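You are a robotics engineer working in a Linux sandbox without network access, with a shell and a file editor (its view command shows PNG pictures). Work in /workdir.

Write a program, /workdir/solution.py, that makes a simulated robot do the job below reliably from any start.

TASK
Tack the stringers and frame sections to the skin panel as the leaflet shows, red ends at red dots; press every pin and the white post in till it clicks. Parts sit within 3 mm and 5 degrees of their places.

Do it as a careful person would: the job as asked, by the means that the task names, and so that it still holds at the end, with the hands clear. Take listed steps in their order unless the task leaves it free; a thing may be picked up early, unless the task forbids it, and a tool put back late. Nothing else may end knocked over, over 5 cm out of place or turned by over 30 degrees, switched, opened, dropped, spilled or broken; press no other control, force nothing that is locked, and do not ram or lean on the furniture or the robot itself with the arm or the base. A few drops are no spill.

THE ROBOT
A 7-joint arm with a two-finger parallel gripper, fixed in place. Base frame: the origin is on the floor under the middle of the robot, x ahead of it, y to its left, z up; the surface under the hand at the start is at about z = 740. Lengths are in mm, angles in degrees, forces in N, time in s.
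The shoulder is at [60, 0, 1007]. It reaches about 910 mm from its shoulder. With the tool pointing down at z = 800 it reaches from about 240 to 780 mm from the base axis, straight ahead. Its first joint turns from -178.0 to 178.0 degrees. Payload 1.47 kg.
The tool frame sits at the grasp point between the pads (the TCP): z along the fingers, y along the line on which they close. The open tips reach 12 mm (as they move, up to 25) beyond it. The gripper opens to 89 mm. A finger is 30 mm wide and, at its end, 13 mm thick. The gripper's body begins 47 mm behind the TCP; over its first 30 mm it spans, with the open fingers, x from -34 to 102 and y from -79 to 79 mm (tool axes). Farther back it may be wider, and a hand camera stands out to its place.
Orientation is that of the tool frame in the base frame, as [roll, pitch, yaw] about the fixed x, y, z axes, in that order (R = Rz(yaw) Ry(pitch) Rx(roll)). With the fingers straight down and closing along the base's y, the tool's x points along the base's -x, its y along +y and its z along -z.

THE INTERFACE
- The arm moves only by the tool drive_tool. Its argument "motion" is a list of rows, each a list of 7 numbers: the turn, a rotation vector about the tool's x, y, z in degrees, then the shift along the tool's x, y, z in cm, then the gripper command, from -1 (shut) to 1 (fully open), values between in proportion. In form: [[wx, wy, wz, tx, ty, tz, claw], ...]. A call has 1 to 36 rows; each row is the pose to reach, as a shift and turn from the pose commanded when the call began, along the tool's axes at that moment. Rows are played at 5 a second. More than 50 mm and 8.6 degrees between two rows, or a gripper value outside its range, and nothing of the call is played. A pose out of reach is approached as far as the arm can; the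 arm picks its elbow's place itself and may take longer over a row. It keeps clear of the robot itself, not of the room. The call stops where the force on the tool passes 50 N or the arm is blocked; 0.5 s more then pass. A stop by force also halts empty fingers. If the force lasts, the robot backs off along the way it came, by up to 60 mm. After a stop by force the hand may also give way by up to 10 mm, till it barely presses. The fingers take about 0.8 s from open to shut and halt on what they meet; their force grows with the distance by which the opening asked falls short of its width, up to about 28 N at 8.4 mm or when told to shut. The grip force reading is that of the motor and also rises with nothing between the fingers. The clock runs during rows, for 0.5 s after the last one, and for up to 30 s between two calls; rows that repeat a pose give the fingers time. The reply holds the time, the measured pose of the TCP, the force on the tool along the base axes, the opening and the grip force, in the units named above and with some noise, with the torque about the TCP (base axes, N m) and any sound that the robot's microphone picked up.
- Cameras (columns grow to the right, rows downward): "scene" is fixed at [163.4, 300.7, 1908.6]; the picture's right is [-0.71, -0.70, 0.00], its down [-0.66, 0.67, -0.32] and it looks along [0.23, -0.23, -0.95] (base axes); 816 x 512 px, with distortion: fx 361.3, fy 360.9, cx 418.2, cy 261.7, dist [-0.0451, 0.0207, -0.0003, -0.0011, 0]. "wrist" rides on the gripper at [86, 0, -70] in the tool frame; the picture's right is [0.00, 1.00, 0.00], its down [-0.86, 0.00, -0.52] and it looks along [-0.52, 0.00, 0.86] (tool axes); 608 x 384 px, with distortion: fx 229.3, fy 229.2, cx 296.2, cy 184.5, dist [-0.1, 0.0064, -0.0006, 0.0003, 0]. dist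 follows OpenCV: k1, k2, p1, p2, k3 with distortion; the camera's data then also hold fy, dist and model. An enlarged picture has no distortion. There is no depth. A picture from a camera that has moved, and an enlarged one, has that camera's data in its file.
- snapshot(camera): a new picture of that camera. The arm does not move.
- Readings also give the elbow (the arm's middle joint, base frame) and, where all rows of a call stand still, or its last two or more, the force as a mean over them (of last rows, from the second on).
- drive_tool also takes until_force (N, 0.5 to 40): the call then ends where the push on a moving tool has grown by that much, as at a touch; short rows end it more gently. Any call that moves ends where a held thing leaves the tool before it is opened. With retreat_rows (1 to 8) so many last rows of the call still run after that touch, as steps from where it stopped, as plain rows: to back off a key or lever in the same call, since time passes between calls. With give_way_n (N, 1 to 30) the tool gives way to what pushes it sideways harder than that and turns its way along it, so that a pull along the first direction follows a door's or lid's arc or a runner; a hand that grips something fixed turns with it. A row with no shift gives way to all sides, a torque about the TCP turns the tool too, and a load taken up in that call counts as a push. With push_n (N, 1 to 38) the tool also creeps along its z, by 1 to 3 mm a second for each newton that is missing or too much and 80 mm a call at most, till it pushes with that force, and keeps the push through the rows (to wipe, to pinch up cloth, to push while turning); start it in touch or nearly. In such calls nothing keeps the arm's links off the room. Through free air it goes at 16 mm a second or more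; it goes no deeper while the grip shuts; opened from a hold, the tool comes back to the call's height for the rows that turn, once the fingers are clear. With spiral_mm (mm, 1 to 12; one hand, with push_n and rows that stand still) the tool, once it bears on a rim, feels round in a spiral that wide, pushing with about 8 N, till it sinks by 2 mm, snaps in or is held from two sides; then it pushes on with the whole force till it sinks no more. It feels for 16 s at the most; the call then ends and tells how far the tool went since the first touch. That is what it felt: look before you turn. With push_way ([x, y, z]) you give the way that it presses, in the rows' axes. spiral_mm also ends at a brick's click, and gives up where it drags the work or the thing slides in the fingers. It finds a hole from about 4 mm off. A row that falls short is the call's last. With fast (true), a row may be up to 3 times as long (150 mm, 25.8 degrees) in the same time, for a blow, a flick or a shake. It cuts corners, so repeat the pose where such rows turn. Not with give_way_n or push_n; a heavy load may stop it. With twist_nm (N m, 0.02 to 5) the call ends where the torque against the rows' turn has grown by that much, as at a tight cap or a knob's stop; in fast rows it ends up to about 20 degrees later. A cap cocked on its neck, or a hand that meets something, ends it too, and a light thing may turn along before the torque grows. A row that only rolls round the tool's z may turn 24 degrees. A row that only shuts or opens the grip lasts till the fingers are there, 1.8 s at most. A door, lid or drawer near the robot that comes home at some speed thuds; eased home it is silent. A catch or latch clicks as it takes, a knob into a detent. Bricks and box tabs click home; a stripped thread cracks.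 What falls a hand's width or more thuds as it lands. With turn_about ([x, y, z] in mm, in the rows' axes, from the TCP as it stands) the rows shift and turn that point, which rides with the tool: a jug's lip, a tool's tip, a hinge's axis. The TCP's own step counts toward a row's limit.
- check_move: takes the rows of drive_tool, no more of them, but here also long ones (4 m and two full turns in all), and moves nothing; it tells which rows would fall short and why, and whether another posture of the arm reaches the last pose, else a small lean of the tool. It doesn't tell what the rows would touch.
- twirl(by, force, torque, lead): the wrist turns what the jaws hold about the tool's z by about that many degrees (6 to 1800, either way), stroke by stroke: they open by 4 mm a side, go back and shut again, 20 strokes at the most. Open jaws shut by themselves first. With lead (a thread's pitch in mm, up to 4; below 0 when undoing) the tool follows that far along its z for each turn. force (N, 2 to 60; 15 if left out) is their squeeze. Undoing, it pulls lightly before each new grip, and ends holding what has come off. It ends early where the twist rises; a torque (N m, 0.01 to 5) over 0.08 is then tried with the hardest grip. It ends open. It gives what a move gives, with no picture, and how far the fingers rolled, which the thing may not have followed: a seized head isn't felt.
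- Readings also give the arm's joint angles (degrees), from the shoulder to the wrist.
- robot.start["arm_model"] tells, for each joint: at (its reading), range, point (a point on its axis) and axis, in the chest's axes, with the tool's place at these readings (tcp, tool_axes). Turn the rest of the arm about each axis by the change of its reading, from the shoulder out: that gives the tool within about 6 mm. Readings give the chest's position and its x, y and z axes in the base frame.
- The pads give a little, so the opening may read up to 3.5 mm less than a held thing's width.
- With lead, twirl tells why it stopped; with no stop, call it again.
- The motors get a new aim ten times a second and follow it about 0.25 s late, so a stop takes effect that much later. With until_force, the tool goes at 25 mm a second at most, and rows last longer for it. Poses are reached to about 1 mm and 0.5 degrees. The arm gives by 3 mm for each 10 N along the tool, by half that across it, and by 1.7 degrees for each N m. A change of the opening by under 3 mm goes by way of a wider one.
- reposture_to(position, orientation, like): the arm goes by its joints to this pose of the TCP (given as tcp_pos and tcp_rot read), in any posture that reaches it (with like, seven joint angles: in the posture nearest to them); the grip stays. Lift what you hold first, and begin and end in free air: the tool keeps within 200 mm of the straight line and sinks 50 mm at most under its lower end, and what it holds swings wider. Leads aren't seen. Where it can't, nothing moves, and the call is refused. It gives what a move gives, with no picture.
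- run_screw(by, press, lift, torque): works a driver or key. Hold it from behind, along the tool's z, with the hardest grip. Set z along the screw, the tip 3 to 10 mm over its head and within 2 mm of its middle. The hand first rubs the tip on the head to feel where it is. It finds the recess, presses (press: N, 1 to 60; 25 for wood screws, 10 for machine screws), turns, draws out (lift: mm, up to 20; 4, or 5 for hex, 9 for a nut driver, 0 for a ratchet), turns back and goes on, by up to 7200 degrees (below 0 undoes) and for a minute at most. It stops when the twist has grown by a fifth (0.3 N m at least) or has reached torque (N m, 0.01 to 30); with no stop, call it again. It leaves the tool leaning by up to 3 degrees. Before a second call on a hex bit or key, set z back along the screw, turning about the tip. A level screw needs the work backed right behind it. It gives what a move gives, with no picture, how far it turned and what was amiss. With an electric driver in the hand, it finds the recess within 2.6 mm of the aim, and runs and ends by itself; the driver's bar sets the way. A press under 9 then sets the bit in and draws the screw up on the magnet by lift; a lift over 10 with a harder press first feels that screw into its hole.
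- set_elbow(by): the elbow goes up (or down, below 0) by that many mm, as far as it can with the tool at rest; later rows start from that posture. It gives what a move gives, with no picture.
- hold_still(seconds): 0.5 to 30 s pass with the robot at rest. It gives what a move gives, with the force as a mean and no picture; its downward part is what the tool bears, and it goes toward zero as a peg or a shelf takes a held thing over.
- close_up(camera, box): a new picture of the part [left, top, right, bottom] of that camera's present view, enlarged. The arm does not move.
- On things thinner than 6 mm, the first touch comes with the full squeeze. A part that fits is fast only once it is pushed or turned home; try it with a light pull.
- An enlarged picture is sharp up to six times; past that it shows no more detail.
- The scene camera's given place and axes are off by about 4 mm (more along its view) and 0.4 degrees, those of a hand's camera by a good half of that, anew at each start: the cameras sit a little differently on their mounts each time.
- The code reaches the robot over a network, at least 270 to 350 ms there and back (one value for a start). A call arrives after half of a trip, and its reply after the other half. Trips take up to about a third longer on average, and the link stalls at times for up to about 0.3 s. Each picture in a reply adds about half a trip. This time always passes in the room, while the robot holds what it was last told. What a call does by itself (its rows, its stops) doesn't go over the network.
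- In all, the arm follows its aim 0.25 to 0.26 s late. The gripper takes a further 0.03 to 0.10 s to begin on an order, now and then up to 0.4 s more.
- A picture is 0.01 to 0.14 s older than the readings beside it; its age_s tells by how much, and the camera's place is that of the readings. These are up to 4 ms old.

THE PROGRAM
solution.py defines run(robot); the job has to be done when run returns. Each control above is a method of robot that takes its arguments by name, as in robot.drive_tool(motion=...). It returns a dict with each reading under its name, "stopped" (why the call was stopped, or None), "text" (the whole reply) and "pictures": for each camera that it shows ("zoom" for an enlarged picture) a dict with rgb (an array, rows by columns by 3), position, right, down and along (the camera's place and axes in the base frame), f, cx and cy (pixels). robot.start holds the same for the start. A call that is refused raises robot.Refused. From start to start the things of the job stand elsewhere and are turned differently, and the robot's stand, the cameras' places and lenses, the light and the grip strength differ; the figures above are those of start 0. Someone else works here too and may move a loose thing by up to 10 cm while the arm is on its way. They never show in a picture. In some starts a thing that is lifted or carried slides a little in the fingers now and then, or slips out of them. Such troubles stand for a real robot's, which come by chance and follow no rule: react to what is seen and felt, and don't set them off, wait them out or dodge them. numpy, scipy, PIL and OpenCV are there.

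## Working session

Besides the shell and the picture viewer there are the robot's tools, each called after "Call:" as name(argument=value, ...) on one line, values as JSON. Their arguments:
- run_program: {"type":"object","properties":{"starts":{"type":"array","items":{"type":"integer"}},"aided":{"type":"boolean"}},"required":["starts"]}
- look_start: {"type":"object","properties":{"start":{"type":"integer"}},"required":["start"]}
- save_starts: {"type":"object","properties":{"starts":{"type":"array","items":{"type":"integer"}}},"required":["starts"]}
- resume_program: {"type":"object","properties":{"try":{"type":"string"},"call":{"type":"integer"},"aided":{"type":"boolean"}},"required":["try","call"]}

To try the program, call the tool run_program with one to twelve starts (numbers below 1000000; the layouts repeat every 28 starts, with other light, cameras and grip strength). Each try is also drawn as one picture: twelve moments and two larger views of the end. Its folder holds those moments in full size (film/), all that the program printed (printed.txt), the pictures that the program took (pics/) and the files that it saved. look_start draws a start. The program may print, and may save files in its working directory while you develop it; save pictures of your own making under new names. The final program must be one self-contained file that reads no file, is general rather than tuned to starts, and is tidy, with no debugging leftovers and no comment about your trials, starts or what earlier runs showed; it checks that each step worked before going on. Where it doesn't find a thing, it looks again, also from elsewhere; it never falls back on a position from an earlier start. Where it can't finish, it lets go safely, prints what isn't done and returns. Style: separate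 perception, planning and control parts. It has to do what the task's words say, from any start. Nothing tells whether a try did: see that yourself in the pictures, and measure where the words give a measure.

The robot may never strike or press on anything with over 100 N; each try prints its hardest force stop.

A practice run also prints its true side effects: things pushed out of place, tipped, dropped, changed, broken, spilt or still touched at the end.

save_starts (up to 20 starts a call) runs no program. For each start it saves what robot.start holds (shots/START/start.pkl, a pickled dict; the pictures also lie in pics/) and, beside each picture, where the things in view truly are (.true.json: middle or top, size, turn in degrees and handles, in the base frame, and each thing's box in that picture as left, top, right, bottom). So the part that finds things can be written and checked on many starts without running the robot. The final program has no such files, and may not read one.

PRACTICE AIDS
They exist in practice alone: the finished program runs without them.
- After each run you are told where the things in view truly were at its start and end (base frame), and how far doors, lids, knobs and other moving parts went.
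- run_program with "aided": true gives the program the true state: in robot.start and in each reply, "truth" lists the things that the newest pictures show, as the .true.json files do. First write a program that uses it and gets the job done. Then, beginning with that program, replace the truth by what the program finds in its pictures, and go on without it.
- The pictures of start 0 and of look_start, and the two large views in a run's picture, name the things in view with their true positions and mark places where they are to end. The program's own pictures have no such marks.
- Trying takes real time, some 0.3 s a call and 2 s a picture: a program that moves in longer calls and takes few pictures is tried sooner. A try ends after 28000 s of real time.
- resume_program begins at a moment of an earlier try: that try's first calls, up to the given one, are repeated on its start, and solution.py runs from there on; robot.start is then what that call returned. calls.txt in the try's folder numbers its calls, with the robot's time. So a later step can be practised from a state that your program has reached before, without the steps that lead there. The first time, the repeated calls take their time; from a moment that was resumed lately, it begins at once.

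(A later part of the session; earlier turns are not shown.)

```bash
cd /workdir; cat src/55_righting.py src/60_arm.py src/70_lookout.py
```

```text
LIP_OVERLAP = 5.5


def pinch(roll, tips, width, station, facing, cost=0.0):
    """The hold across a bar, with the fingertips at a point (y, z) of its section.

    The hand is straight above the bar when the bar has this roll.
    """
    R = rot_x(-roll) @ attitude(facing)
    return Hold(Pose([station, *tips] - finger_reach(width) * R[:, 2], R).inverse(), width, cost)


def bar_holds(kind):
    """Holds from above, across the web and the lip."""
    return [pinch(0, (kind.spine, kind.flange + above + 4 * (kind is FRAME)),
                  kind.lip - kind.web[0], station, facing, abs(station) / 25 + above / 4)
            for facing, station, above in itertools.product(
                (0, np.pi), (0, 18, -18, 36, -36), (3, 6, 14))]


def base_hold(kind, depth, station, facing, cost=0.0):
    """The hold on a bar that is upside down, across the width of its flange."""
    return pinch(np.pi, ((kind.edge + kind.web[1]) / 2, depth), kind.web[1] - kind.edge,
                 station, facing, cost)


def salvage_holds(kind):
    """Holds from all round a bar's section, for a bar that has fallen."""
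    edge, _, _, tip, _, _ = kind.section[:, 1:]
    span = tip - edge
    downward = unit([-span[1], span[0]])
    holds = bar_holds(kind)
    for facing, station, depth in itertools.product((0, np.pi), kind.stations, (12, 8, 5)):
        cost = abs(station) / 25 + 8 / depth
        holds += [
            pinch(-np.pi / 2, (kind.edge + depth, kind.flange / 2), kind.flange,
                  station, facing, cost),
            base_hold(kind, depth, station, facing, cost),
            pinch(np.pi / 2, (kind.web[1] - depth, kind.height / 2), kind.height,
                  station, facing, cost),
            pinch(np.arctan2(*-downward), edge + span / 2 + downward * (depth - 3),
                  np.linalg.norm(span), station, facing, cost + 1)]
    return holds


class BarPlanner(GraspPlanner):
    """Plans the way of a stringer or frame section, and how to stand it up if it has fallen.

    From a roof it is tipped upside down and laid on its side; from its side it is rocked
    onto its flange. From any other pose it is carried to a free spot first.
    """

    PLAY = (20, 14, 9)

    def rests_at(self, roll):
        return abs(wrap(self.thing.pose.roll - roll)) < 9 * DEG

    def rocking(self, near):
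        """(visit, poses) of shut fingers that rock the bar up by the edge of its flange."""
        kind, pose = self.thing.kind, self.thing.pose
        heel = pose(kind.section[1])
        ground = pose_along(heel, pose.axis * [1, 1, 0])
        landing = level_grid(ground, (-kind.half_length, kind.half_length),
                             (kind.edge - kind.web[1] - 6, -2), 5, 6)
        if (not self.rests_at(kind.side_roll) or abs(pose.axis[2]) > 0.02
                or abs(heel[2] - self.bench.level_under(heel)) > 2.5
                or self.obstacles.distance(landing).min() < 3):
            return None, None
        for station, facing in itertools.product(kind.stations, (0, np.pi)):
            R = attitude(bearing(pose.axis) + facing)
            edge = ground.local(pose(kind.section[5] + [station, 0, 0]))
            arc = [Pose(ground(rot_x(angle) @ edge + [0, -4, finger_reach(0)]), R)
                   for angle in (*np.radians((0, 15, 30, 45, 58)), -kind.side_roll - 6 * DEG)]
            visit = self.visit(arc[0], 0, [0], near)
            if visit and visit.cost < 3 and self.room(arc[-1], [0]) > LEAST_ROOM:
                return visit, arc[1:]
        return None, None

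    def tipping(self, near):
        """(hold, visit) for a bar that lies like a roof: one fingertip goes on top of its lip."""
        kind, options = self.thing.kind, []
        if not self.rests_at(kind.roof_roll):
            return None, None
        across = rot_x(-kind.roof_roll)[:, 1]
        edge, _, lip, *_ = kind.section
        gap = (edge - lip) @ across + 8
        tips = (lip + across * (LIP_OVERLAP + gap / 2))[1:]
        for station, facing in itertools.product(kind.stations, (0, np.pi)):
            pose = pinch(kind.roof_roll, tips, gap, station, facing).tool(self.thing.pose)
            visit = self.visit(pose.raised(-4), gap, [gap], near)
            if visit is not None:
                visit.pose = pose
                options.append((visit.cost + abs(station) / 25 + self.tried_before(pose),
                                base_hold(kind, kind.height - 4.5, station, facing), visit))
        cost, hold, visit = min(options, key=lambda option: option[0], default=(np.inf, None, None))
        return (hold, visit) if cost < 5 else (None, None)

    def free_strips(self, near):
        """Level poses on the bench top along which the bar has room, the handiest first."""
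        kind = self.thing.kind
        along = np.linspace(-kind.half_length, kind.half_length, 13)
        strips = []
        for angle in bearing(self.bench.panel.axis) + np.arange(0, 180, 15) * DEG:
            spots = self.bench_spots(25)
            lines = spots[:, None] + along[:, None] * heading(angle) + 6 * UP
            x, y, _ = np.moveaxis(self.bench.panel.local(lines), -1, 0)
            room = np.minimum(self.obstacles.distance(lines, 100, floor=False),
                              np.minimum(x - BENCH_X[0] + 20, BENCH_Y[1] - abs(y))).min(1)
            cost = self.awkwardness(spots, near) / 2 - room / 15
            strips += [(cost[i], Pose(spots[i], rot_z(angle)))
                       for i in np.nonzero(room > kind.height + 5)[0]]
        return [strip for _, strip in sorted(strips, key=lambda strip: strip[0])]

    def laying(self, hold, near):
        """(bar pose, visit) that lays the held bar down as nearly upright as the hold allows."""
        kind = self.thing.kind
        held = np.arctan2(*-hold.part.R[2, 1:])
        roll = next(roll for roll in (0, 42 * DEG, kind.side_roll, -132 * DEG, kind.roof_roll)
                    if abs(wrap(roll - held)) < STEEPEST_ROLL)
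        corners = kind.section @ rot_x(roll).T
        resting = Pose([0, -corners[:, 1].mean(), -corners[:, 2].min()], rot_x(roll))
        for strip in self.free_strips(self.kin.tool(near).p)[:60]:
            for way, drop in itertools.product((0, np.pi), (0.3, 3, 6)):
                pose = strip @ Pose(R=rot_z(way)) @ resting
                visit = self.placing(hold, pose.raised(drop), near)
                if (visit is not None and visit.cost < 3
                        and self.room(withdrawn(visit.pose), [visit.opening]) > LEAST_ROOM):
                    visit.shortfall = drop + 3
                    return pose, visit
        return None, None


def withdrawn(pose):
    """Where a tool that lies far over to one side goes, level, to get out from under a bar."""
    return pose.shifted(-50 * unit(pose.R[:, 2] * [1, 1, 0]) * (abs(pose.R[2, 1]) > 0.5))
# ======================================================================================
# Control: the arm, the gripper and the hand camera
# ======================================================================================

class Arm:
    """Moves the robot and keeps track of where it has been told to be."""

    def __init__(self, robot):
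        self.robot = robot
        self.kin = Kinematics(robot.start)
        self.reading = robot.start
        self.aim = self.pose
        self.opening = self.gap
        self.heard = ""

    @property
    def pose(self):
        angles = Rotation.from_euler("xyz", self.reading["tcp_rot"], degrees=True)
        return Pose(self.reading["tcp_pos"], angles.as_matrix())

    @property
    def joints(self):
        return np.radians(self.reading["joint angles"])

    @property
    def gap(self):
        return self.reading["finger_gap"]

    @property
    def force(self):
        return np.array(self.reading.get("mean force") or self.reading["contact_force"])

    def _note(self, reply):
        self.reading = reply
        self.heard += str(reply.get("heard") or "")
        return reply["stopped"]

    def _rows(self, goal, step, opening):
        shift, twist = self.aim.offset(goal)
        count = int(max(np.linalg.norm(shift) / step, np.linalg.norm(twist) / (7 * DEG))) + 1
        count = min(count, 32)
        claw = float(np.clip((opening + 0.3) / 44.4 - 1, -1, 1)) if opening > 0 else -1.0
        return [[*(twist * t / DEG).tolist(), *(shift * t / 10).tolist(), claw]
                for t in np.arange(1, count + 1) / count]

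    def can_slide(self, goal):
        reply = self.robot.check_move(motion=self._rows(goal, 20, self.opening))
        return not reply.get("would fall short")

    def slide(self, goal, step=30.0, opening=None, rest=0, **options):
        """Move the tool straight to a pose. Returns why it stopped early, or None."""
        if opening is not None:
            self.opening = opening
        rows = self._rows(goal, step, self.opening)
        stopped = self._note(self.robot.drive_tool(motion=rows + rows[-1:] * rest, **options))
        astray = np.linalg.norm(self.pose.p - goal.p) > 2.5 and np.linalg.norm(self.force) < 3
        self.aim = self.pose if stopped or astray or "push_n" in options else goal
        return stopped

    def trim(self):
        """Take out what the tool still lacks of its aim."""
        goal = self.aim
        shift, twist = self.pose.offset(goal)
        if np.linalg.norm(shift) > 0.7 or np.linalg.norm(twist) > 0.3 * DEG:
            self.slide(goal, rest=1)

    def way(self, direction):
        """A direction in the axes of the rows."""
        return (direction @ self.aim.R).tolist()

    def settle(self):
        self._note(self.robot.hold_still(seconds=0.5))

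    def grip(self, opening):
        self.slide(self.aim, opening=opening, rest=1)

    def hop(self, q, pose=None):
        """Go by the joints to a posture. Returns False if the robot refuses."""
        pose = pose or self.kin.tool(q)
        try:
            stopped = self._note(self.robot.reposture_to(
                position=pose.p.tolist(), like=np.degrees(q).tolist(),
                orientation=Rotation.from_matrix(pose.R).as_euler("xyz", degrees=True).tolist()))
        except self.robot.Refused:
            return False
        self.aim = self.pose if stopped else pose
        if stopped:
            raise Trouble(f"a move was stopped: {stopped}")
        return True

    def travel(self, planner, pose, q):
        """Go through free air to a pose and posture. Returns whether the arm got there."""
        path = planner.path(self.joints, q) or []
        refusals = 0
        while path and refusals < 4:
            if abs(path[0] - self.joints).max() > 150 * DEG:
                path.insert(0, (self.joints + path[0]) / 2)
            elif self.hop(path[0], pose if len(path) == 1 else None):
                path.pop(0)
                if not path:
                    return True
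            else:
                refusals += 1
                path.insert(0, (self.joints + path[0]) / 2)
        return False


class HandCamera:
    """Takes enlarged pictures with the wrist camera, placed by the tool's own readings."""

    def __init__(self, arm):
        self.arm = arm
        self.lens = arm.robot.start["pictures"]["wrist"]
        self.mount = arm.pose.inverse() @ View(self.lens).camera
        self.correction = Pose()

    def shoot(self, points):
        """A picture just wide enough for these points."""
        self.arm.settle()
        whole = View(self.lens)
        whole.camera = self.arm.pose @ self.mount
        size = np.array(whole.rgb.shape[1::-1], float)
        seen = np.clip(whole.project(points), 0, size)
        low, high = seen.min(0), seen.max(0)
        half = size / 2 * np.clip(((high - low) / size).max(), 1 / 6, 1)
        middle = np.clip((low + high) / 2, half, size - half)
        corners = np.r_[np.ceil(middle - half), np.floor(middle + half)].astype(int)
        reply = self.arm.robot.close_up(camera="wrist", box=corners.tolist())
        picture = dict(reply["pictures"]["zoom"], position=whole.camera.p)
        return View(picture, self.correction, self.arm.pose, self.arm.gap)


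# ======================================================================================
# Control: carrying the camera about to find things
# ======================================================================================

SURVEY_TILES = [(-85, -490), (195, -490), (195, -230), (-85, -230), (-60, 0), (130, 0),
                (-85, 230), (195, 230), (195, 490), (-85, 490)]


class Missing(Trouble):
    """A thing is not where it was thought to be."""

    def __init__(self, thing, what="is not where it was seen"):
        super().__init__(f"a {thing.kind.name} {what}")
        self.thing = thing


class Lookout:
    """Takes the hand camera to where it sees what is asked for."""

    def __init__(self, arm, bench):
        self.arm, self.bench = arm, bench
        self.camera = HandCamera(arm)
        self.surveys = 0

    def planner(self):
        return Planner(self.arm.kin, self.bench.obstacles())

    def can_face(self, target, distance, toward=UP, facings=None):
        """Bring the camera to a distance from a target, about in the direction `toward`.

        Returns whether there is a place to look from.
        """
        planner = self.planner()
        return any(self.arm.travel(planner, pose, q) for farther in (0, 50, 120)
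                   for pose, q in planner.viewpoints(self.camera.mount, target, distance + farther,
                                                     self.arm.joints, toward, facings)[:4])

    def face(self, *view):
        if not self.can_face(*view):
            raise Trouble("no place to look from")

    def around(self, target, radius):
        return self.camera.shoot(target + radius * heading(np.arange(8) * np.pi / 4))

    def in_hand(self, hold):
        """A picture of the pin between the fingers."""
        room = box((-36, 36), (-12, 12), (-12, 12))
        return self.camera.shoot(room.at(self.arm.pose @ hold.part).corners())

    def locate_panel(self):
        """Find the panel from above, then measure it and the camera's mounting together."""
        level = NOMINAL_BENCH_HEIGHT - BENCH_Z
        patch = green_patch([View(p) for p in self.arm.robot.start["pictures"].values()], level)
        guesses = [] if patch is None else [patch.mean(0)]
        guesses += list(450 * heading(np.radians([0, 50, -50, 100, -100])) + level * UP)
        for guess in guesses:
            for _ in range(2):
                self.face(guess, 400)
                view = self.around(guess, 420)
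                self.bench.panel = find_panel(view, level)
                if self.bench.panel and self._measure_panel():
                    return
                self.bench.panel = None
                patch = green_patch([view], level)
                if patch is None:
                    break
                guess = patch.mean(0)
        raise Trouble("the skin panel is not found")

    def _measure_panel(self):
        panel, views = self.bench.panel, []
        ahead = bearing(panel.axis)
        for x, y, toward, facing in ((0, 70, (0, 0, 1), 0), (0, 55, (0, 0.7, 1), 90),
                                     (0, 0, (0.6, 0, 1), 0), (0, -55, (0, -0.7, 1), -90),
                                     (0, -70, (0, 0, 1), 0)):
            target = panel([x, y, 0])
            self.face(target, 225, panel.R @ unit(toward),
                      ahead + (facing + np.array([0, 25, -25])) * DEG)
            views.append(self.around(target, 105))
        try:
            panel, _, _ = calibrate(views, panel, 9)
            self.bench.panel, self.camera.correction, error = calibrate(views, panel, 7)
        except Trouble:
            return False
        return error < 0.5

    def survey(self):
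        """Look over the whole bench, each time from other angles, and note every loose part."""
        panel, views = self.bench.panel, []
        toward = panel.R @ unit(UP + 0.35 * (self.surveys > 0) * heading(2.1 * self.surveys))
        self.surveys += 1
        for x, y in SURVEY_TILES:
            if self.can_face(panel([x, y, BENCH_Z]), 370, toward,
                             bearing(panel.axis) + np.radians([0, 15, -15, 40, -40])):
                views.append(self.camera.shoot(panel(
                    [(x + a, y + b, BENCH_Z) for a in (-140, 140) for b in (-190, 190)])))
        self.bench.forget(*self.bench.loose())
        studies = [Study(view, self.bench) for view in views]
        if self.bench.leaflet is LEAFLET_ZONE:
            self.bench.leaflet = find_leaflet(studies, panel)
        note_bars(studies, self.bench)
        for view in views:
            note_pins(Study(view, self.bench), self.bench)

    def search(self, point):
        """Look widely round a point, and note what lies there now."""
        self.face(point, 380)
        note_bars([Study(self.around(point, 250), self.bench, self.bench.loose())], self.bench)
        note_pins(Study(self.around(point, 150), self.bench), self.bench)

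    def inspect_bar(self, bar):
        """Measure a bar: on its holes if it stands upright, else on its outline from three sides."""
        level, studies = pose_along(bar.pose.p, bar.pose.axis), []
        reach = bar.kind.half_length + 15
        for lean in (-0.5, 0, 0.7):
            self.face(level.p, 270, unit(UP + lean * level.R[:, 1]),
                      bearing(level.axis) + np.radians([90, -90, 60, -60, 120, -120]))
            view = self.camera.shoot(box((-reach, reach), (-45, 45), (-10, 40)).at(level).corners())
            studies.append(Study(view, self.bench, [bar]))
            if len(studies) == 3:
                bar.pose, bar.score = fit_fallen_bar(studies, bar)
            if len(studies) > 1 and bar.pose.R[2, 2] > 0.99:
                pose = fit_upright_bar(studies[:2], self.bench, bar)
                if pose is not None:
                    bar.pose, bar.score = pose, 1.0
                    return
        if bar.score < 0.55:
            raise Missing(bar)

    def inspect_pin(self, pin):
        """Measure a pin from two sides, and note its neighbours. Returns it as seen now."""
        across, studies = pose_along(pin.pose.p, pin.pose.axis).R[:, 1], []
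        across *= np.sign(across @ (self.arm.pose.p - pin.pose.p)) or 1
        along, lean = np.cross(UP, across), 0.5 + 0.3 * abs(pin.pose.axis[2])
        obstacles = self.bench.obstacles([pin])

        def hidden(toward):
            sight = pin_body(pin)[:, None] + np.arange(8, 60, 4)[:, None] * toward
            return (obstacles.distance(sight).min(1) < 3).mean() > 0.3
        for toward in sorted(unit(UP + lean * np.array([across, -across, along, -along])), key=hidden):
            if len(studies) < 2 and self.can_face(pin.pose.p, 200, toward):
                studies.append(Study(self.around(pin.pose.p, 75), self.bench))
                note_pins(studies[-1], self.bench)
                seen = self.bench.nearest(pin.kind, pin.pose.p, 30)
                if seen is None:
                    raise Missing(pin)
                pin = seen
        if not studies:
            raise Trouble("no place to look from")
        pin.pose, pin.score = pin_from_two_sides(studies, self.bench, pin)
        if pin.score < 0.5:
            raise Missing(pin)
        return pin

    def confirm(self, thing):
        """From the hover above a thing, check that it is still there and refine its pose."""
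        if isinstance(thing.kind, BarKind):
            if not thing.upright:
                return
            study = Study(self.around(thing.pose.p, 60), self.bench, [thing])
            nominal, seen = bar_holes([study], thing.kind, thing.pose, 3).transpose(1, 0, 2)
            if not len(seen) or abs(seen - nominal).max() > 1.8:
                raise Missing(thing)
            thing.pose = thing.pose.nudged([(seen - nominal)[:, 0].mean(), 0, 0, 0, 0, 0])
        else:
            study = Study(self.around(thing.pose.p, 45), self.bench)
            pose, score = pin_nearby(study, self.bench, thing)
            if score < 0.45 or np.linalg.norm(pose.p - thing.pose.p) > 3:
                raise Missing(thing)
            thing.pose = pose
```

```bash
cd /workdir; cat src/75_hands.py src/80_job.py; cat dev/x_log.py dev/x_job.py dev/build.sh dev/t5.py
```

```text
# ======================================================================================
# Control: taking up, carrying and setting down
# ======================================================================================

EMPTY_GAP = 1.0


class Hand:
    """Handles one thing at a time, and checks each step by sight and touch."""

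    def __init__(self, arm, bench, lookout):
        self.arm, self.bench, self.lookout = arm, bench, lookout
        self.held = self.hold = self.as_gripped = None

    def planner(self, thing):
        planner = BarPlanner if isinstance(thing.kind, BarKind) else PinPlanner
        return planner(self.arm.kin, self.bench, thing)

    def hover(self, visit):
        """Go to the hover above a visit, with whatever is held."""
        load = None
        if self.held is not None:
            load = self.hold.part(np.vstack([solid.surface() for solid in self.held.kind.solids]))
        planner = Planner(self.arm.kin, self.bench.obstacles([self.held]), load)
        if not self.arm.travel(planner, hover_over(visit.pose), visit.posture):
            raise Trouble("no free way to the next place")
        self.arm.settle()
        self.check_grip()

    def check_grip(self):
        if self.held is not None and self.arm.gap < EMPTY_GAP:
            thing, self.held, self.hold = self.held, None, None
            thing.pose = Pose([*self.arm.pose.p[:2], self.bench.top], thing.pose.R)
            raise Missing(thing, "has left the fingers")

    def approach(self, pose):
        """Go down to a pose in what should be free air."""
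        stopped = self.arm.slide(pose, 15, until_force=10)
        self.check_grip()
        if not stopped:
            self.arm.trim()

    def lower(self, pose, force, step=3.0):
        """Go gently down to a pose, or till something resists. Returns the height left."""
        for _ in range(4):
            before = self.arm.pose.p[2]
            stopped = self.arm.slide(pose, step, until_force=force)
            self.check_grip()
            left = self.arm.pose.p[2] - pose.p[2]
            if before - self.arm.pose.p[2] < 1.0 if stopped else left < 0.8:
                break
        return left

    def rise(self, by=HOVER):
        goal = self.arm.aim.raised(by)
        if self.arm.slide(goal, 15) and self.arm.gap < EMPTY_GAP:
            self.arm.slide(goal, 15)

    def take(self, thing, hold, visit):
        """Take a thing up in a planned hold."""
        self.arm.grip(visit.opening)
        self.hover(visit)
        self.lookout.confirm(thing)
        pose = hold.tool(thing.pose)
        self.approach(entry(pose))
        if self.lower(pose, 4, 4) > 1.5:
            self.give_up(thing, visit)
        self.lift(thing, hold, visit)

    def lift(self, thing, hold, visit):
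        """Shut the fingers on a thing that is between them, and raise it."""
        self.arm.grip(0)
        note('grip', self.arm.gap)
        if not max(hold.width - 4.5, EMPTY_GAP) < self.arm.gap < hold.width + 3:
            self.give_up(thing, visit)
        self.held, self.hold = thing, hold
        if isinstance(thing.kind, PinKind):
            self.as_gripped = self.lookout.in_hand(hold)
        self.rise()
        self.check_grip()

    def give_up(self, thing, visit):
        self.bench.failed_grips.append(visit.pose)
        self.arm.grip(visit.opening)
        self.arm.slide(entry(self.arm.aim), 15)
        self.rise(HOVER - ENTRY)
        raise Missing(thing, "was not gripped")

    def release(self, pose, opening):
        """Open the fingers, note that the held thing has this pose, and take the hand clear."""
        lower_finger_sinks = (opening - self.arm.gap) / 2 * abs(self.arm.aim.R[2, 1])
        self.arm.slide(self.arm.aim.raised(1.3 * lower_finger_sinks), 4, opening, rest=2)
        self.held.pose = pose
        self.held = self.hold = None
        if abs(self.arm.aim.R[2, 1]) > 0.5:
            self.arm.slide(withdrawn(self.arm.aim), 5, until_force=12)
        self.rise()

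    def lay_down(self):
        """Lay the held thing down on a free spot, where it is easy to take up again."""
        pose, visit = self.planner(self.held).laying(self.hold, self.arm.joints)
        if visit is None:
            raise Trouble("no free spot on the bench")
        self.hover(visit)
        self.approach(visit.pose.raised(ENTRY))
        self.lower(visit.pose.raised(-visit.shortfall), 3)
        self.release(pose, visit.opening)

    def put_away(self):
        """Lift the hand from among the things and empty it, after a step that did not work."""
        missing = self.bench.top + 110 - self.arm.pose.p[2]
        if missing > 0:
            self.rise(missing)
        self.check_grip()
        if self.held is not None:
            self.lay_down()

    def let_go(self):
        """Set down whatever is held, straight below if there is no better spot."""
        try:
            self.put_away()
        except Trouble:
            if self.held is not None:
                below = self.arm.aim.raised(self.bench.top + 20 - self.arm.aim.p[2])
                self.arm.slide(below, 15, until_force=4)
                self.release(self.arm.pose @ self.hold.part, self.hold.width + RELEASE_PLAY)


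class BarStep:
    """Brings a stringer or a frame section to one place on the skin."""

    def __init__(self, hand, kind, place):
        self.hand, self.kind, self.place = hand, kind, place
        self.arm, self.bench, self.lookout = hand.arm, hand.bench, hand.lookout

    def rank(self, bar):
        """Lower for the bar to take first: one that has fallen may be in the way."""
        return (0.4 * self.bench.misses_at(bar) + bar.upright
                + np.linalg.norm(bar.pose.p - self.place.p) / 1000)

    def carry_out(self, bar):
        for _ in range(7):
            self.lookout.inspect_bar(bar)
            note('\n' + self.kind.name[:5], *self.bench.panel.local(bar.pose.p).round().astype(int), 'roll', bar.pose.roll / DEG, 'pitch', bar.pose.axis[2] / DEG, int(100 * bar.score))
            planner = self.hand.planner(bar)
            if bar.upright:
                def placing_cost(hold):
                    visit = planner.placing(hold, self.place)
                    return visit.cost if visit else np.inf
                hold, visit = planner.best_taking(bar_holds(self.kind), self.arm.joints, placing_cost)
                if hold is not None:
                    self.hand.take(bar, hold, visit)
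                    return self.seat(bar)
            if not self.rock(bar, planner) and not self.tip(bar, planner):
                self.salvage(bar, planner)
        raise Trouble(f"a {self.kind.name} does not stand up")

    def seat(self, bar):
        """Lower the held bar on its dowels."""
        hand, arm = self.hand, self.arm
        visit = hand.planner(bar).placing(hand.hold, self.place, arm.joints)
        hand.hover(visit)
        hand.approach(entry(visit.pose))
        left = hand.lower(visit.pose.raised(-3), 10) - 3
        note('bar', left)
        if left > 2:
            arm.slide(arm.aim, rest=3, push_n=12, spiral_mm=4)
            left = arm.pose.p[2] - visit.pose.p[2]
            note('spiral', left)
        if left > 2:
            raise Trouble(f"a {self.kind.name} does not go over its dowels")
        hand.release(self.place, visit.opening)
        self.lookout.confirm(bar)
        bar.pose, bar.placed = self.place, True

    def rock(self, bar, planner):
        """Rock a bar that lies on its side onto its flange. Returns False if it is not so."""
        visit, arc = planner.rocking(self.arm.joints)
        if visit is None:
            return False
        note('rock')
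        self.arm.grip(0)
        self.hand.hover(visit)
        self.hand.approach(visit.pose.raised(5))
        if not self.arm.slide(visit.pose.raised(-4), 2, until_force=3):
            raise Missing(bar)
        pressing = self.arm.pose.p[2] - visit.pose.p[2] - 1.2
        for pose in arc:
            self.arm.slide(pose.raised(pressing), 3, until_force=20)
        self.hand.rise()
        heel = self.kind.section[1]
        bar.pose = pose_along(bar.pose(heel), bar.pose.axis) @ Pose(-heel)
        return True

    def tip(self, bar, planner):
        """Tip a bar that lies like a roof, and lay it on its side. Returns False if it is not so."""
        hold, visit = planner.tipping(self.arm.joints)
        if visit is None:
            return False
        note('tip')
        arm = self.arm
        arm.grip(visit.opening)
        self.hand.hover(visit)
        self.hand.approach(visit.pose.raised(4))
        if not arm.slide(visit.pose.raised(-4), 2, until_force=2):
            self.hand.give_up(bar, visit)
        touch, outward = Pose(arm.pose.p, visit.pose.R), unit(np.cross(bar.pose.axis, UP))
        for down, out in ((4, 0.5), (7.5, 2.5)):
            arm.slide(touch.shifted(out * outward - down * UP), 2, until_force=20)
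        arm.slide(arm.aim.raised(2), 3, hold.width + 4, rest=3)
        self.hand.lift(bar, hold, visit)
        self.hand.lay_down()
        return True

    def salvage(self, bar, planner):
        """Carry a bar to a free spot, in whatever hold it allows."""
        hold, visit = planner.best_taking(salvage_holds(self.kind), self.arm.joints)
        if hold is None:
            raise Trouble(f"a {self.kind.name} cannot be gripped where it lies")
        note('salvage', np.arctan2(*-hold.part.R[2, 1:]) / DEG, hold.cost, visit.cost)
        self.hand.take(bar, hold, visit)
        self.hand.lay_down()


class PinStep:
    """Brings a pin or the post to one hole, and presses it home."""

    FEELING_PATTERN = ((0, 0), (2.3, 0), (-2.3, 0), (0, 2), (0, -2), (4.6, 0), (-4.6, 0))
    PRESSES = ((0.25, 20), (0.5, 28), (0.0, 36))

    def __init__(self, hand, kind, place):
        self.hand, self.kind, self.place = hand, kind, place
        self.arm, self.bench, self.lookout = hand.arm, hand.bench, hand.lookout
        self.routes = PinRoutes(hand.arm.kin, hand.bench, kind, place)

    def stands_in_place(self, pin):
        return np.linalg.norm((pin.pose.p - self.place.p)[:2]) < 4 and pin.pose.axis[2] < -0.98

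    def rank(self, pin):
        """Lower for the pin to take first: one on the panel, else one that is easy to set."""
        if self.stands_in_place(pin):
            return -9
        leg = self.routes.next_leg(pin, self.arm.joints)
        in_the_way = self.bench.level_under(pin.pose.p) > self.bench.top
        return ((leg.carries / 2 + (leg.hold.cost + leg.taking.cost) / 10 if leg else 6)
                + 0.6 * self.bench.misses_at(pin) + 2 * (pin.score < 0.6) - 2 * in_the_way)

    def carry_out(self, pin):
        for _ in range(5):
            pin = self.lookout.inspect_pin(pin)
            if self.stands_in_place(pin) and not self.bench.misses_at(pin):
                note('\nstands')
                return self.press(pin)
            leg = self.routes.next_leg(pin, self.arm.joints)
            note('\n' + self.kind.name[:5], *self.bench.panel.local(pin.pose.p).round().astype(int), int(100 * pin.score), 'XDRS'[leg.carries if leg else 0], *([leg.hold.cost, leg.taking.cost, leg.taking.opening] if leg else []))
            if leg is None:
                raise Trouble(f"a {self.kind.name} cannot be gripped where it lies")
            self.hand.take(pin, leg.hold, leg.taking)
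            if leg.goal is None:
                self.hand.lay_down()
                continue
            self.insert(pin, leg.goal)
            if leg.goal is self.place:
                return self.press(pin)
        raise Trouble(f"a {self.kind.name} does not stay where it is put")

    def check_hold(self, in_hole=False):
        """Check that the held pin still sits as it was gripped; a hole hides its point."""
        hand = self.hand
        slide, swing, head, point = movement_in_hand(
            hand.as_gripped, self.lookout.in_hand(hand.hold), self.kind, hand.hold.part)
        note('m', slide, swing / DEG, int(100 * head), int(100 * point))
        if in_hole:
            steady = head > 0.2 and abs(slide) < 4.5
        else:
            steady = min(head, point) > 0.22 and abs(slide) < 2.5 and abs(swing) < 7 * DEG
        if not steady:
            raise Trouble(f"a {self.kind.name} has moved in the fingers")

    def insert(self, pin, goal):
        """Feel the held pin into a hole, and leave it standing there."""
        hand = self.hand
        visit = hand.planner(pin).setting(hand.hold, goal, self.arm.joints)
        if visit is None:
            raise Trouble(f"no room to set a {self.kind.name}")
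        hand.hover(visit)
        self.arm.heard = ""
        ahead = unit(visit.pose.axis * [1, 1, 0])
        for along, across in self.FEELING_PATTERN:
            self.check_hold()
            pose = visit.pose.shifted(along * ahead + across * np.cross(UP, ahead))
            hand.approach(pose.raised(self.kind.shank + 5 - visit.shortfall))
            left = visit.shortfall + hand.lower(pose, 6, 2)
            note('in', left, visit.shortfall)
            if left < 8:
                self.check_hold(in_hole=True)
                return hand.release(goal.raised(max(left, 0)), visit.opening)
            self.arm.slide(pose.raised(HOVER), 15)
        raise Trouble(f"a {self.kind.name} does not find its hole")

    def press(self, pin):
        """Press on the head of the pin that stands in the hole, till it clicks.

        Under load the arm yields outward, so the press slants inward to keep the pin upright.
        """
        hand, arm = self.hand, self.arm
        visit = hand.planner(pin).pressing(self.place, arm.joints)
        if visit is None:
            raise Trouble(f"no room to press a {self.kind.name}")
        arm.grip(0)
        hand.hover(visit)
        contact, inward = visit.pose.raised(4), -unit(visit.pose.p * [1, 1, 0])
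        for slant, force in self.PRESSES:
            way = slant * inward - UP
            hand.approach(contact.shifted(-8 * way))
            for _ in range(2):
                arm.slide(contact.shifted(18 * way), 2, until_force=force)
                arm.settle()
                left = arm.pose.p[2] - visit.pose.p[2]
                note('press', left, arm.heard)
                home = abs(left) < (3 if "snap" in arm.heard else 1)
                if home or left < 0:
                    hand.rise()
                    if not home:
                        raise Missing(pin, "is not in its hole")
                    pin.pose, pin.placed = self.place, True
                    return
            hand.rise(12)
        raise Trouble(f"a {self.kind.name} does not click")
# ======================================================================================
# The job
# ======================================================================================

class Job:
    """The leaflet's steps in their order, each tried again until it has worked."""

    def __init__(self, robot):
        self.arm, self.bench = Arm(robot), Bench()
        self.lookout = Lookout(self.arm, self.bench)
        self.hand = Hand(self.arm, self.bench, self.lookout)

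    def work(self):
        self.lookout.locate_panel()
        self.lookout.survey()
        for kind in ORDER:
            step = BarStep if isinstance(kind, BarKind) else PinStep
            for place in kind.places:
                self.fill(step(self.hand, kind, self.bench.panel @ place))

    def finish(self):
        """Leave the hand empty and well clear of the work."""
        self.hand.let_go()
        self.hand.rise(max(0.0, self.bench.top + 220 - self.arm.pose.p[2]))

    def undone(self):
        return [f"{self.bench.lacks(kind)} x {kind.name}" for kind in ORDER if self.bench.lacks(kind)]

    def fill(self, step):
        """Do a step with one part after another, looking the bench over when none is left.

        A spot where things went wrong twice is tried again only after the next look round.
        """
        earlier = len(self.bench.misses)
        for round_ in range(5):
            if round_:
                self.lookout.survey()
            for _ in range(10):
                things = [thing for thing in self.bench.of(step.kind, placed=False)
                          if self.bench.misses_at(thing, earlier) < 2 + round_]
                if not things:
                    break
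                if self.attempt(step, min(things, key=step.rank)):
                    return
        raise Trouble(f"a {step.kind.name} could not be set")

    def attempt(self, step, thing):
        """Do a step with a part, and tidy up after it if it fails. Returns whether it worked."""
        spot, known = thing.pose.p, len(self.bench.of(step.kind, placed=False))
        try:
            step.carry_out(thing)
            return True
        except Trouble as trouble:
            print("Trying again:", trouble)
            note('TROUBLE', str(trouble))
            self.bench.misses.append(spot)
            self.recover(trouble, step.place.p)
        if len(self.bench.of(step.kind, placed=False)) < min(known, self.bench.lacks(step.kind)):
            self.lookout.survey()
        return False

    def recover(self, trouble, spot):
        """Empty the hand, then look where a thing went missing, or else at the given spot."""
        for _ in range(3):
            if isinstance(trouble, Missing):
                self.bench.forget(trouble.thing)
                spot = trouble.thing.pose.p
            try:
                self.hand.put_away()
                return self.lookout.search(spot)
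            except Trouble as further:
                note('FURTHER', str(further))
                trouble = further
        if self.hand.held is not None:
            raise trouble


def run(robot):
    job = Job(robot)
    try:
        job.work()
    except (Trouble, robot.Refused) as trouble:
        print("Stopped:", trouble)
    finally:
        job.finish()
    print("Not done: " + ", ".join(job.undone()) if job.undone() else "All parts are set.")


import json, time
class Logged:
    """dev wrapper: logs calls, refusals and picture metadata"""
    def __init__(s, robot):
        s.r = robot; s.log = {'pics': [], 'refused': [], 'calls': []}; s.tag = ''; s.last = robot.start; s.truth = {}; s.n = 0
    def __getattr__(s, k):
        a = getattr(s.r, k)
        if k in ('start', 'Refused'): return a
        def call(**kw):
            s.n += 1
            try:
                r = a(**kw)
            except s.r.Refused as e:
                s.log['refused'].append(dict(n=s.n, k=k, kw=kw, q=s.last['joint angles'], why=str(e)))
                raise
            if k == 'check_move': return r
            if 'tcp_pos' in r: s.last = r
            s.log['calls'].append(dict(n=s.n, k=k, tag=s.tag, kw={x: (y if x != 'motion' else [len(y), y[-1]]) for x, y in kw.items()}, **{x: r.get(x) for x in ('time', 'tcp_pos', 'tcp_rot', 'contact_force', 'mean force', 'ft_torque', 'finger_gap', 'finger_force', 'joint angles', 'stopped', 'heard')}))
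            if k in ('close_up', 'snapshot'):
                s.log['pics'].append(dict(n=s.n, tag=s.tag, truth=r.get('truth'), pos=s.last['tcp_pos'], rot=s.last['tcp_rot'], gap=s.last['finger_gap']))
            return r
        return call
    def save(s): json.dump(s.log, open('log.json', 'w'))

import traceback
def guarded(f):
    def run(robot):
        robot = Logged(robot); t0 = time.time(); c0 = time.process_time()
        try: f(robot)
        except Exception as e:
            open('error.txt', 'w').write(traceback.format_exc()); print('EXC', repr(e), traceback.extract_tb(e.__traceback__)[-1].lineno)
        robot.save()
        print('wall', round(time.time() - t0), 'cpu', round(time.process_time() - c0), 'refused', len(robot.log['refused']))
    return run
NOTES = []
ROBOT = []
JOB = []
def note(*a):
    NOTES.append(' '.join(f'{x:.1f}' if isinstance(x, (float, np.floating)) else str(x) for x in a) + f' @{ROBOT[0].n};')

_in_hand = Lookout.in_hand
def in_hand(s, hold):
    r = s.arm.robot; r.tag = 'hand'; v = _in_hand(s, hold); r.tag = ''
    w = JOB[0].hand; r.log['pics'][-1].update(hold=[hold.part.p.tolist(), hold.part.R.tolist()], kind=w.held.kind.name)
    return v
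Lookout.in_hand = in_hand
_init = Job.__init__
def init(s, robot):
    _init(s, robot); JOB[:] = [s]
Job.__init__ = init
_survey = Lookout.survey
def survey(s, *a):
    s.arm.robot.tag = 'survey'; _survey(s, *a); s.arm.robot.tag = ''
    note('\nsurvey', *[f'{k.name[0]}{len(s.bench.of(k, False))}' for k in ORDER])
Lookout.survey = survey
_recover = Job.recover
def recover(s, *a):
    r = s.arm.robot
    if 'truth' in r.start:
        r.tag = 'truth'; r.snapshot(camera='scene'); r.tag = ''
    _recover(s, *a)
Job.recover = recover
_shoot = HandCamera.shoot
def shoot(s, points):
    v = _shoot(s, points); b = JOB[0].bench
    s.arm.robot.log['pics'][-1]['things'] = [(o.kind.name, o.pose.p.round(2).tolist(), o.pose.R.round(5).tolist(), o.placed, float(o.score)) for o in b.things]
    return v
HandCamera.shoot = shoot
_run = run
_print = print
def print(*a):
    if not str(a[0]).startswith('Trying'): _print(*a)

@guarded
def run(robot):
    np.set_printoptions(precision=1, suppress=True); ROBOT[:] = [robot]
    try: _run(robot)
    finally:
        job = JOB[0]
        open('notes.txt', 'w').write(' '.join(NOTES) + '\n')
        _print('troubles', sum('TROUBLE' in n for n in NOTES))
        P = job.bench.panel; C = job.lookout.camera.correction
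        robot.log['leaflet'] = [job.bench.leaflet.pose.p.tolist(), job.bench.leaflet.pose.R.tolist()]; robot.log['mount'] = job.lookout.camera.mount.p.tolist(); robot.log['panel'] = [P.p.tolist(), P.R.tolist()]; robot.log['corr'] = [C.p.tolist(), C.R.tolist()]
#!/bin/bash
# build.sh [extra files...]: src/*.py + extras -> solution.py ; also dev/lib.py for offline use
cd /workdir; python3 - "$@" <<'P'
import glob,sys
j=lambda fs:'\n\n\n'.join(open(f).read().strip('\n') for f in fs)+'\n'
S=sorted(glob.glob('src/*.py')); open('dev/lib.py','w').write(j(S)); open('solution.py','w').write(j(S+sys.argv[1:]))
P
python3 -m py_compile solution.py && wc -l solution.py; python3 -m pyflakes solution.py 2>/dev/null | head
import sys,time; sys.path.insert(0,'dev')
from lib import *; from util import *
def true_bench(s):
    st=pickle.load(open(f'/workdir/shots/{s}/start.pkl','rb')); P=true_panel(s); P.p[2]=762; b=Bench(P); b.leaflet=LEAFLET.at(Pose([255,-20,BENCH_Z]))
    T={}
    for c in ('scene','wrist'):
        for t in json.load(open(f'/workdir/shots/{s}/pics/000_{c}.true.json'))['things']: T[tuple(t['centre'])]=t
    for t in T.values():
        if 'pin' in t['name'] or 'post' in t['name']:
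            k,p=true_pin(t)
            if t['tilt']>=86 and t['tilt']<=91 and p.p[2]<751: p=pose_along(*k.lying(np.r_[p.p[:2],740],p.axis))
            b.things.append(Thing(k,p))
    return Kinematics(st),b
if __name__=='__main__':
  for s in map(int,sys.argv[1:]):
    kin,b=true_bench(s); P=b.panel; out=[]; t0=time.time()
    for kind in (STRINGER,GOLD,FRAME,BLACK,POST):
        for place in kind.places:
            place=P@place
            if isinstance(kind,BarKind): b.things.append(Thing(kind,place,placed=True)); continue
            L=b.of(kind,False); tag='?'
            cache={}
            def extra(h):
                if id(h) not in cache: cache[id(h)]=g.setting(h,place)
                return cache[id(h)].cost if cache[id(h)] else np.inf
            H=setting_holds(kind); th=None
            for t in L:
                g=GraspPlanner(kin,b,t); h,v=g.best_taking(H,None,extra)
                if h: th=t; i=[x.cost for x in H].index(h.cost); tag=f'{i}'; break
            if th is None:
                for t in L:
                    g=GraspPlanner(kin,b,t); h,v=g.best_taking(carrying_holds(kind))
                    if h: th=t; tag='E' if h.width>30 else 'S'; tag+='' if g.laying(h,v.posture)[1] else '!'; break
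            if th is None and L: th=L[0]; tag='X'+str(P.local(th.pose.p).round())
            if th is None: th=Thing(kind,place); b.things.append(th)
            g=GraspPlanner(kin,b,th); extra(H[0]); v=cache[id(H[0])]
            if v is None: tag+=f'({wrap(bearing(v.pose.axis)-bearing(P.axis))/DEG:.0f},{v.shortfall:.0f},{v.cost:.1f})' if v else '(none)'
            if not g.pressing(place): tag+='P!'
            out.append(tag); th.pose=place; th.placed=True
    print(s,*out,round(time.time()-t0))
```

```bash
cd /workdir; cat dev/util.py | head -60; ls shots; cat dev/t26.py; cat dev/x_drop.py; cat dev/res.py dev/notes.sh
```

```text
import json,cv2,numpy as np,glob,pickle
def load(f):
    p=json.load(open(f[:-4]+'.json'))
    for k in ('position','right','down','along'): p[k]=np.array(p[k],float)
    p['rgb']=cv2.imread(f)[:,:,::-1].copy(); return p
def pics(run):
    d=sorted(glob.glob('/workdir/runs/'+run+'*'))[-1]
    return {f.split('/')[-1][:-4]:load(f) for f in sorted(glob.glob(d+'/pics/*.png'))}
from scipy.spatial.transform import Rotation as Rot
def cam(p,x=None):
    R=np.array([p['right'],p['down'],p['along']]).T; U,_,V=np.linalg.svd(R); R=U@V
    if x is None: return p['position'],R
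    return p['position']+R@x[:3],R@Rot.from_rotvec(x[3:6]).as_matrix()
def proj(p,X,x=None):
    c,R=cam(p,x); w=(np.asarray(X,float)-c)@R; a=w[...,0]/w[...,2]; b=w[...,1]/w[...,2]
    k=p.get('dist',[0,0]); r2=a*a+b*b; d=1+k[0]*r2+k[1]*r2*r2
    return np.stack([p['cx']-.25+p['f']*a*d,p['cy']-.25+p['f']*b*d],-1)
def plane(p,o,ea,eb,ra,rb,s,x=None,grid=10):
    A,B=np.meshgrid(np.arange(ra[0],ra[1],1/s),np.arange(rb[0],rb[1],1/s))
    X=np.array(o)+A[...,None]*np.array(ea)+B[...,None]*np.array(eb); uv=proj(p,X,x).astype(np.float32)
    im=cv2.remap(p['rgb'],uv[...,0],uv[...,1],cv2.INTER_CUBIC)[:,:,::-1].copy()
    if grid:
        for a in range(int(np.ceil(ra[0]/grid))*grid,int(ra[1]),grid):
            u=int(round((a-ra[0])*s)); im[::4,min(u,im.shape[1]-1)]=(255,0,0); cv2.putText(im,str(a),(u+1,10),0,.33,(255,0,255),1)
        for b in range(int(np.ceil(rb[0]/grid))*grid,int(rb[1]),grid):
            v=int(round((b-rb[0])*s)); im[min(v,im.shape[0]-1),::4]=(255,0,0); cv2.putText(im,str(b),(1,v-1),0,.33,(255,0,255),1)
    return im
def stack(ims,h=False):
    if h: H=max(i.shape[0] for i in ims); return np.hstack([cv2.copyMakeBorder(i,0,H-i.shape[0],0,4,0) for i in ims])
    W=max(i.shape[1] for i in ims); return np.vstack([cv2.copyMakeBorder(i,0,4,0,W-i.shape[1],0) for i in ims])
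def true_panel(s):
    from lib import Pose,rot_z
    T=json.load(open(f'/workdir/shots/{s}/pics/000_scene.true.json'))['things']+json.load(open(f'/workdir/shots/{s}/pics/000_wrist.true.json'))['things']
    fr=[t for t in T if t['name']=='frame section']
    a=np.radians(round((fr[0]['yaw']+90)/45)*45); R=rot_z(a)
    c=max((np.array(t['centre']) for t in fr),key=lambda c:c@R[:,1])
    return Pose(np.r_[(c+R@[-35.3,236,0])[:2],762.4],R)
def views(run):
    """list of (tag, View) of a logged run, panel, log"""
    from lib import Pose,View
    d=(glob.glob('/workdir/runs/'+run) or sorted(glob.glob('/workdir/runs/'+run+'*')))[-1]; L=json.load(open(d+'/log.json'))
    C=Pose(*L['corr']) if 'corr' in L else None; out=[]
    fs=sorted(glob.glob(d+'/pics/*zoom.png'),key=lambda f:int(f.split('/')[-1].split('_')[0]))
    for f,m in zip(fs,[p for p in L['pics'] if p['tag']!='truth']):
        T=Pose(m['pos'],Rot.from_euler('xyz',m['rot'],degrees=True).as_matrix()); v=View(dict(load(f),position=T(L.get('mount',[85.66,0,-70.25]))),C,T,m['gap']); v.tag=m['tag']; v.file=f; v.n=m['n']; v.meta=m; out.append(v)
    return out,(Pose(*L['panel']) if 'panel' in L else None),L
def true_pin(t):
    from lib import pose_along,heading,DEG,GOLD,BLACK,POST,UP
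    k=GOLD if 'gold' in t['name'] else BLACK if 'black' in t['name'] else POST
    tl=t['tilt']*DEG
    return k,pose_along(np.array(t['centre'])+[0,0,.2],heading(np.float64((t['yaw']+90)*DEG))*np.sin(tl)-UP*np.cos(tl))
0
1
10
11
12
13
2
28
3
34
35
4
5
56
6
7
8
9
import sys,time; sys.path.insert(0,'dev')
from lib import *; from util import *; from t20 import bench_of,likes,KINDS
def roll_of(p): return np.arctan2(p.R[2,1],p.R[2,2])
def draw(v,k,pose,im=None):
    im=v.rgb.astype(np.uint8)[...,::-1].copy() if im is None else im
    for a,b in k.feet:
        for x in (a,b): cv2.polylines(im,[np.round(v.project(pose(k.section+[x,0,0]))*8).astype(np.int32)],True,(255,0,255),1,cv2.LINE_AA,3)
    for i,c in enumerate(k.section):
        for a,b in (k.feet if i in(0,1) else [(-k.half_length,k.half_length)] if i in (3,4) else []):
            cv2.polylines(im,[np.round(v.project(pose([c+[a,0,0],c+[b,0,0]]))*8).astype(np.int32)],False,(255,0,0),1,cv2.LINE_AA,3)
    return im
def cases():
    for run in ('042_start3','042_start6'):
        V,P,L=views(run); C=[v for v in V if v.tag=='case' and 'case' in v.meta and v.meta['case']['name'] in('stringer','frame section')]
        for i in range(0,len(C),4): yield run,C[i:i+4],bench_of(C[i],P,L,V),KINDS[C[i].meta['case']['name']],C[i].meta['case']
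if __name__=='__main__':
    rows=[]
    for run,C,B,k,c in cases():
        B.things=[t for t in B.things if not(isinstance(t.kind,BarKind) and abs(t.pose.p[2]-B.top)>1)]
        S=[Study(v,B) for v in C]; t0=time.time()
        B.may_lie=lambda t:True; old=list(B.things); note_bars([Study(C[0],B,B.loose())],B); new=[t for t in B.bars() if t not in old]
        print('  new',[(t.kind.name[0],t.pose.p.round(),int(bearing(t.pose.axis)/DEG),t.score) for t in new],'lost',len([t for t in old if t not in B.things]))
        bar=min(new,key=lambda t:np.linalg.norm((t.pose([0,8,0])-c['centre'])[:2]))
        if bar is None: continue
        pose,sc=fit_fallen_bar(S[1:],bar)
        print(run,k.name,c['centre'],c['yaw'],c['tilt'],'->',pose([0,(k.edge+k.lip)/2,k.height/2]).round(1),'yaw %.1f pitch %.1f roll %.0f score %.2f %.1fs'%(bearing(pose.axis)/DEG-90*(k is FRAME),np.arcsin(pose.axis[2])/DEG,roll_of(pose)/DEG,sc,time.time()-t0))
        rows.append(stack([cv2.resize(draw(v,k,pose),(480,303),interpolation=cv2.INTER_AREA) for v in C[1:]],True))
    cv2.imwrite('pics/a.png',stack(rows[:4])); cv2.imwrite('pics/b.png',stack(rows[4:]))
@guarded
def run(robot):
    ROBOT[:] = [robot]; job = Job(robot); arm, b, lo, w = job.arm, job.bench, job.lookout, job.worker
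    lo.locate_panel(); lo.survey(); P = b.panel; rng = np.random.default_rng(int(abs(P.p[1]) * 1000))
    robot.log.update(mount=lo.camera.mount.p.tolist(), panel=[P.p.tolist(), P.R.tolist()], corr=[lo.camera.correction.p.tolist(), lo.camera.correction.R.tolist()], leaflet=[b.leaflet.pose.p.tolist(), b.leaflet.pose.R.tolist()])
    def shots(th, name, near):
        robot.tag = 'truth'; T = [t for t in robot.snapshot(camera='wrist')['truth'] + robot.snapshot(camera='scene')['truth'] if name in t['name']]
        others = [o.pose.p for o in b.of(th.kind) if o is not th]
        T = [t for t in T if all(np.linalg.norm(t['centre'] - p) > 25 for p in others)]
        t = min(T, key=lambda t: np.linalg.norm(t['centre'] - near)); c = np.array(t['centre']); bar = isinstance(th.kind, BarKind)
        side = heading(np.float64((t['yaw'] + 90 * (th.kind is STRINGER)) * DEG)); print(name[:5], P.local(c).round(), t['tilt'], end='; ')
        b.forget(th); robot.tag = 'case'
        for s, d, r in ((0, 380, 250 if bar else 150), (0, 290, 170), (.7, 290, 170), (-.7, 290, 170)) if bar else ((0, 380, 150), (.5, 200, 75), (-.5, 200, 75)):
            try: lo.face(c, d, unit(UP + s * side))
            except Trouble: continue
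            lo.around(c, r); robot.log['pics'][-1].update(case=t, things=[(o.kind.name, o.pose.p.tolist(), o.pose.R.tolist(), o.placed) for o in b.things])
        robot.tag = ''
        b.things.append(Thing(th.kind, Pose(c - [0, 0, 11] * np.array(bar), rot_z(bearing(side) - np.pi / 2))))
        b.things[-1].old = True
    for kind, name in ((GOLD, 'gold'), (BLACK, 'black'), (POST, 'post'), (GOLD, 'gold'), (STRINGER, 'stringer'), (FRAME, 'frame'), (STRINGER, 'stringer'), (FRAME, 'frame')):
        for th in [t for t in b.of(kind, False) if not hasattr(t, 'old')]:
            try:
                bar = isinstance(kind, BarKind)
                if bar: lo.inspect_bar(th)
                else: th = lo.inspect_pin(th)
                hold, v = w.planner(th).best_taking(bar_holds(kind) if bar else carrying_holds(kind), arm.joints)
                if hold is None: continue
                w.take(th, hold, v)
                goal = P([rng.uniform(-70, 70), rng.uniform(-120, 120), 0])
                if bar: goal = goal + (th.pose.p - goal) * rng.uniform(0, .9)
                R = turn(arm.aim.R[:, 0] * rng.choice([-1, 1]) * rng.uniform(25, 70) * DEG * bar) @ arm.aim.R
                arm.slide(arm.aim.raised(40)); arm.slide(Pose([*goal[:2], 885 if bar else 850], rot_z(rng.uniform(-.6, .6) * bar) @ R), until_force=15)
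                arm.slide(arm.aim.nudged([0, 0, -60 * bar, 0, 0, 0]), 45, opening=88, rest=3); w.held = None; arm.slide(arm.aim.raised(60))
                shots(th, name, goal); break
            except Trouble as e:
                print('T', e, end='; '); w.held = None; arm.grip(88); w.back_off()
import sys,json,glob
L=json.load(open(glob.glob('/workdir/runs/'+sys.argv[1]+'*')[0]+'/log.json'))
open('/workdir/dev/x_res.py','w').write(f'''
def resumed(robot, placed={sys.argv[2]}):
    start = dict(robot.start); start['pictures'] = robot.snapshot(camera='wrist')['pictures']
    robot.start = start
    job = Job(robot); b = job.bench; arm = job.arm
    arm.opening = 0 if arm.reading['finger_force'] > 15 else arm.gap
    b.panel = Pose(*{L['panel']}); job.lookout.camera.correction = Pose(*{L['corr']}); job.lookout.camera.mount.p = np.array({L['mount']})
    b.leaflet = LEAFLET.at(Pose([250, -10, BENCH_Z]))
    b.things = [Thing(k, b.panel @ p, placed=True) for k in ORDER for p in k.places][:placed]
    return job
''')
#!/bin/bash
# notes.sh RUN : compact notes (call numbers only at troubles)
python3 - "$@" <<'P'
import sys,re,glob
for run in sys.argv[1:]:
    s=open(glob.glob('/workdir/runs/'+run+'*')[0]+'/notes.txt').read()
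    s=re.sub(r'(TROUBLE|FURTHER)([^@]*)@(\d+);',lambda m:m[1][0]+'!'+m[2].replace(' a ',' ').replace('is not where it was seen','gone').replace('cannot be gripped where it lies','ungrippable')+'#'+m[3]+';',s)
    s=re.sub(r' @\d+;',';',s); print('==',run,s)
P
```

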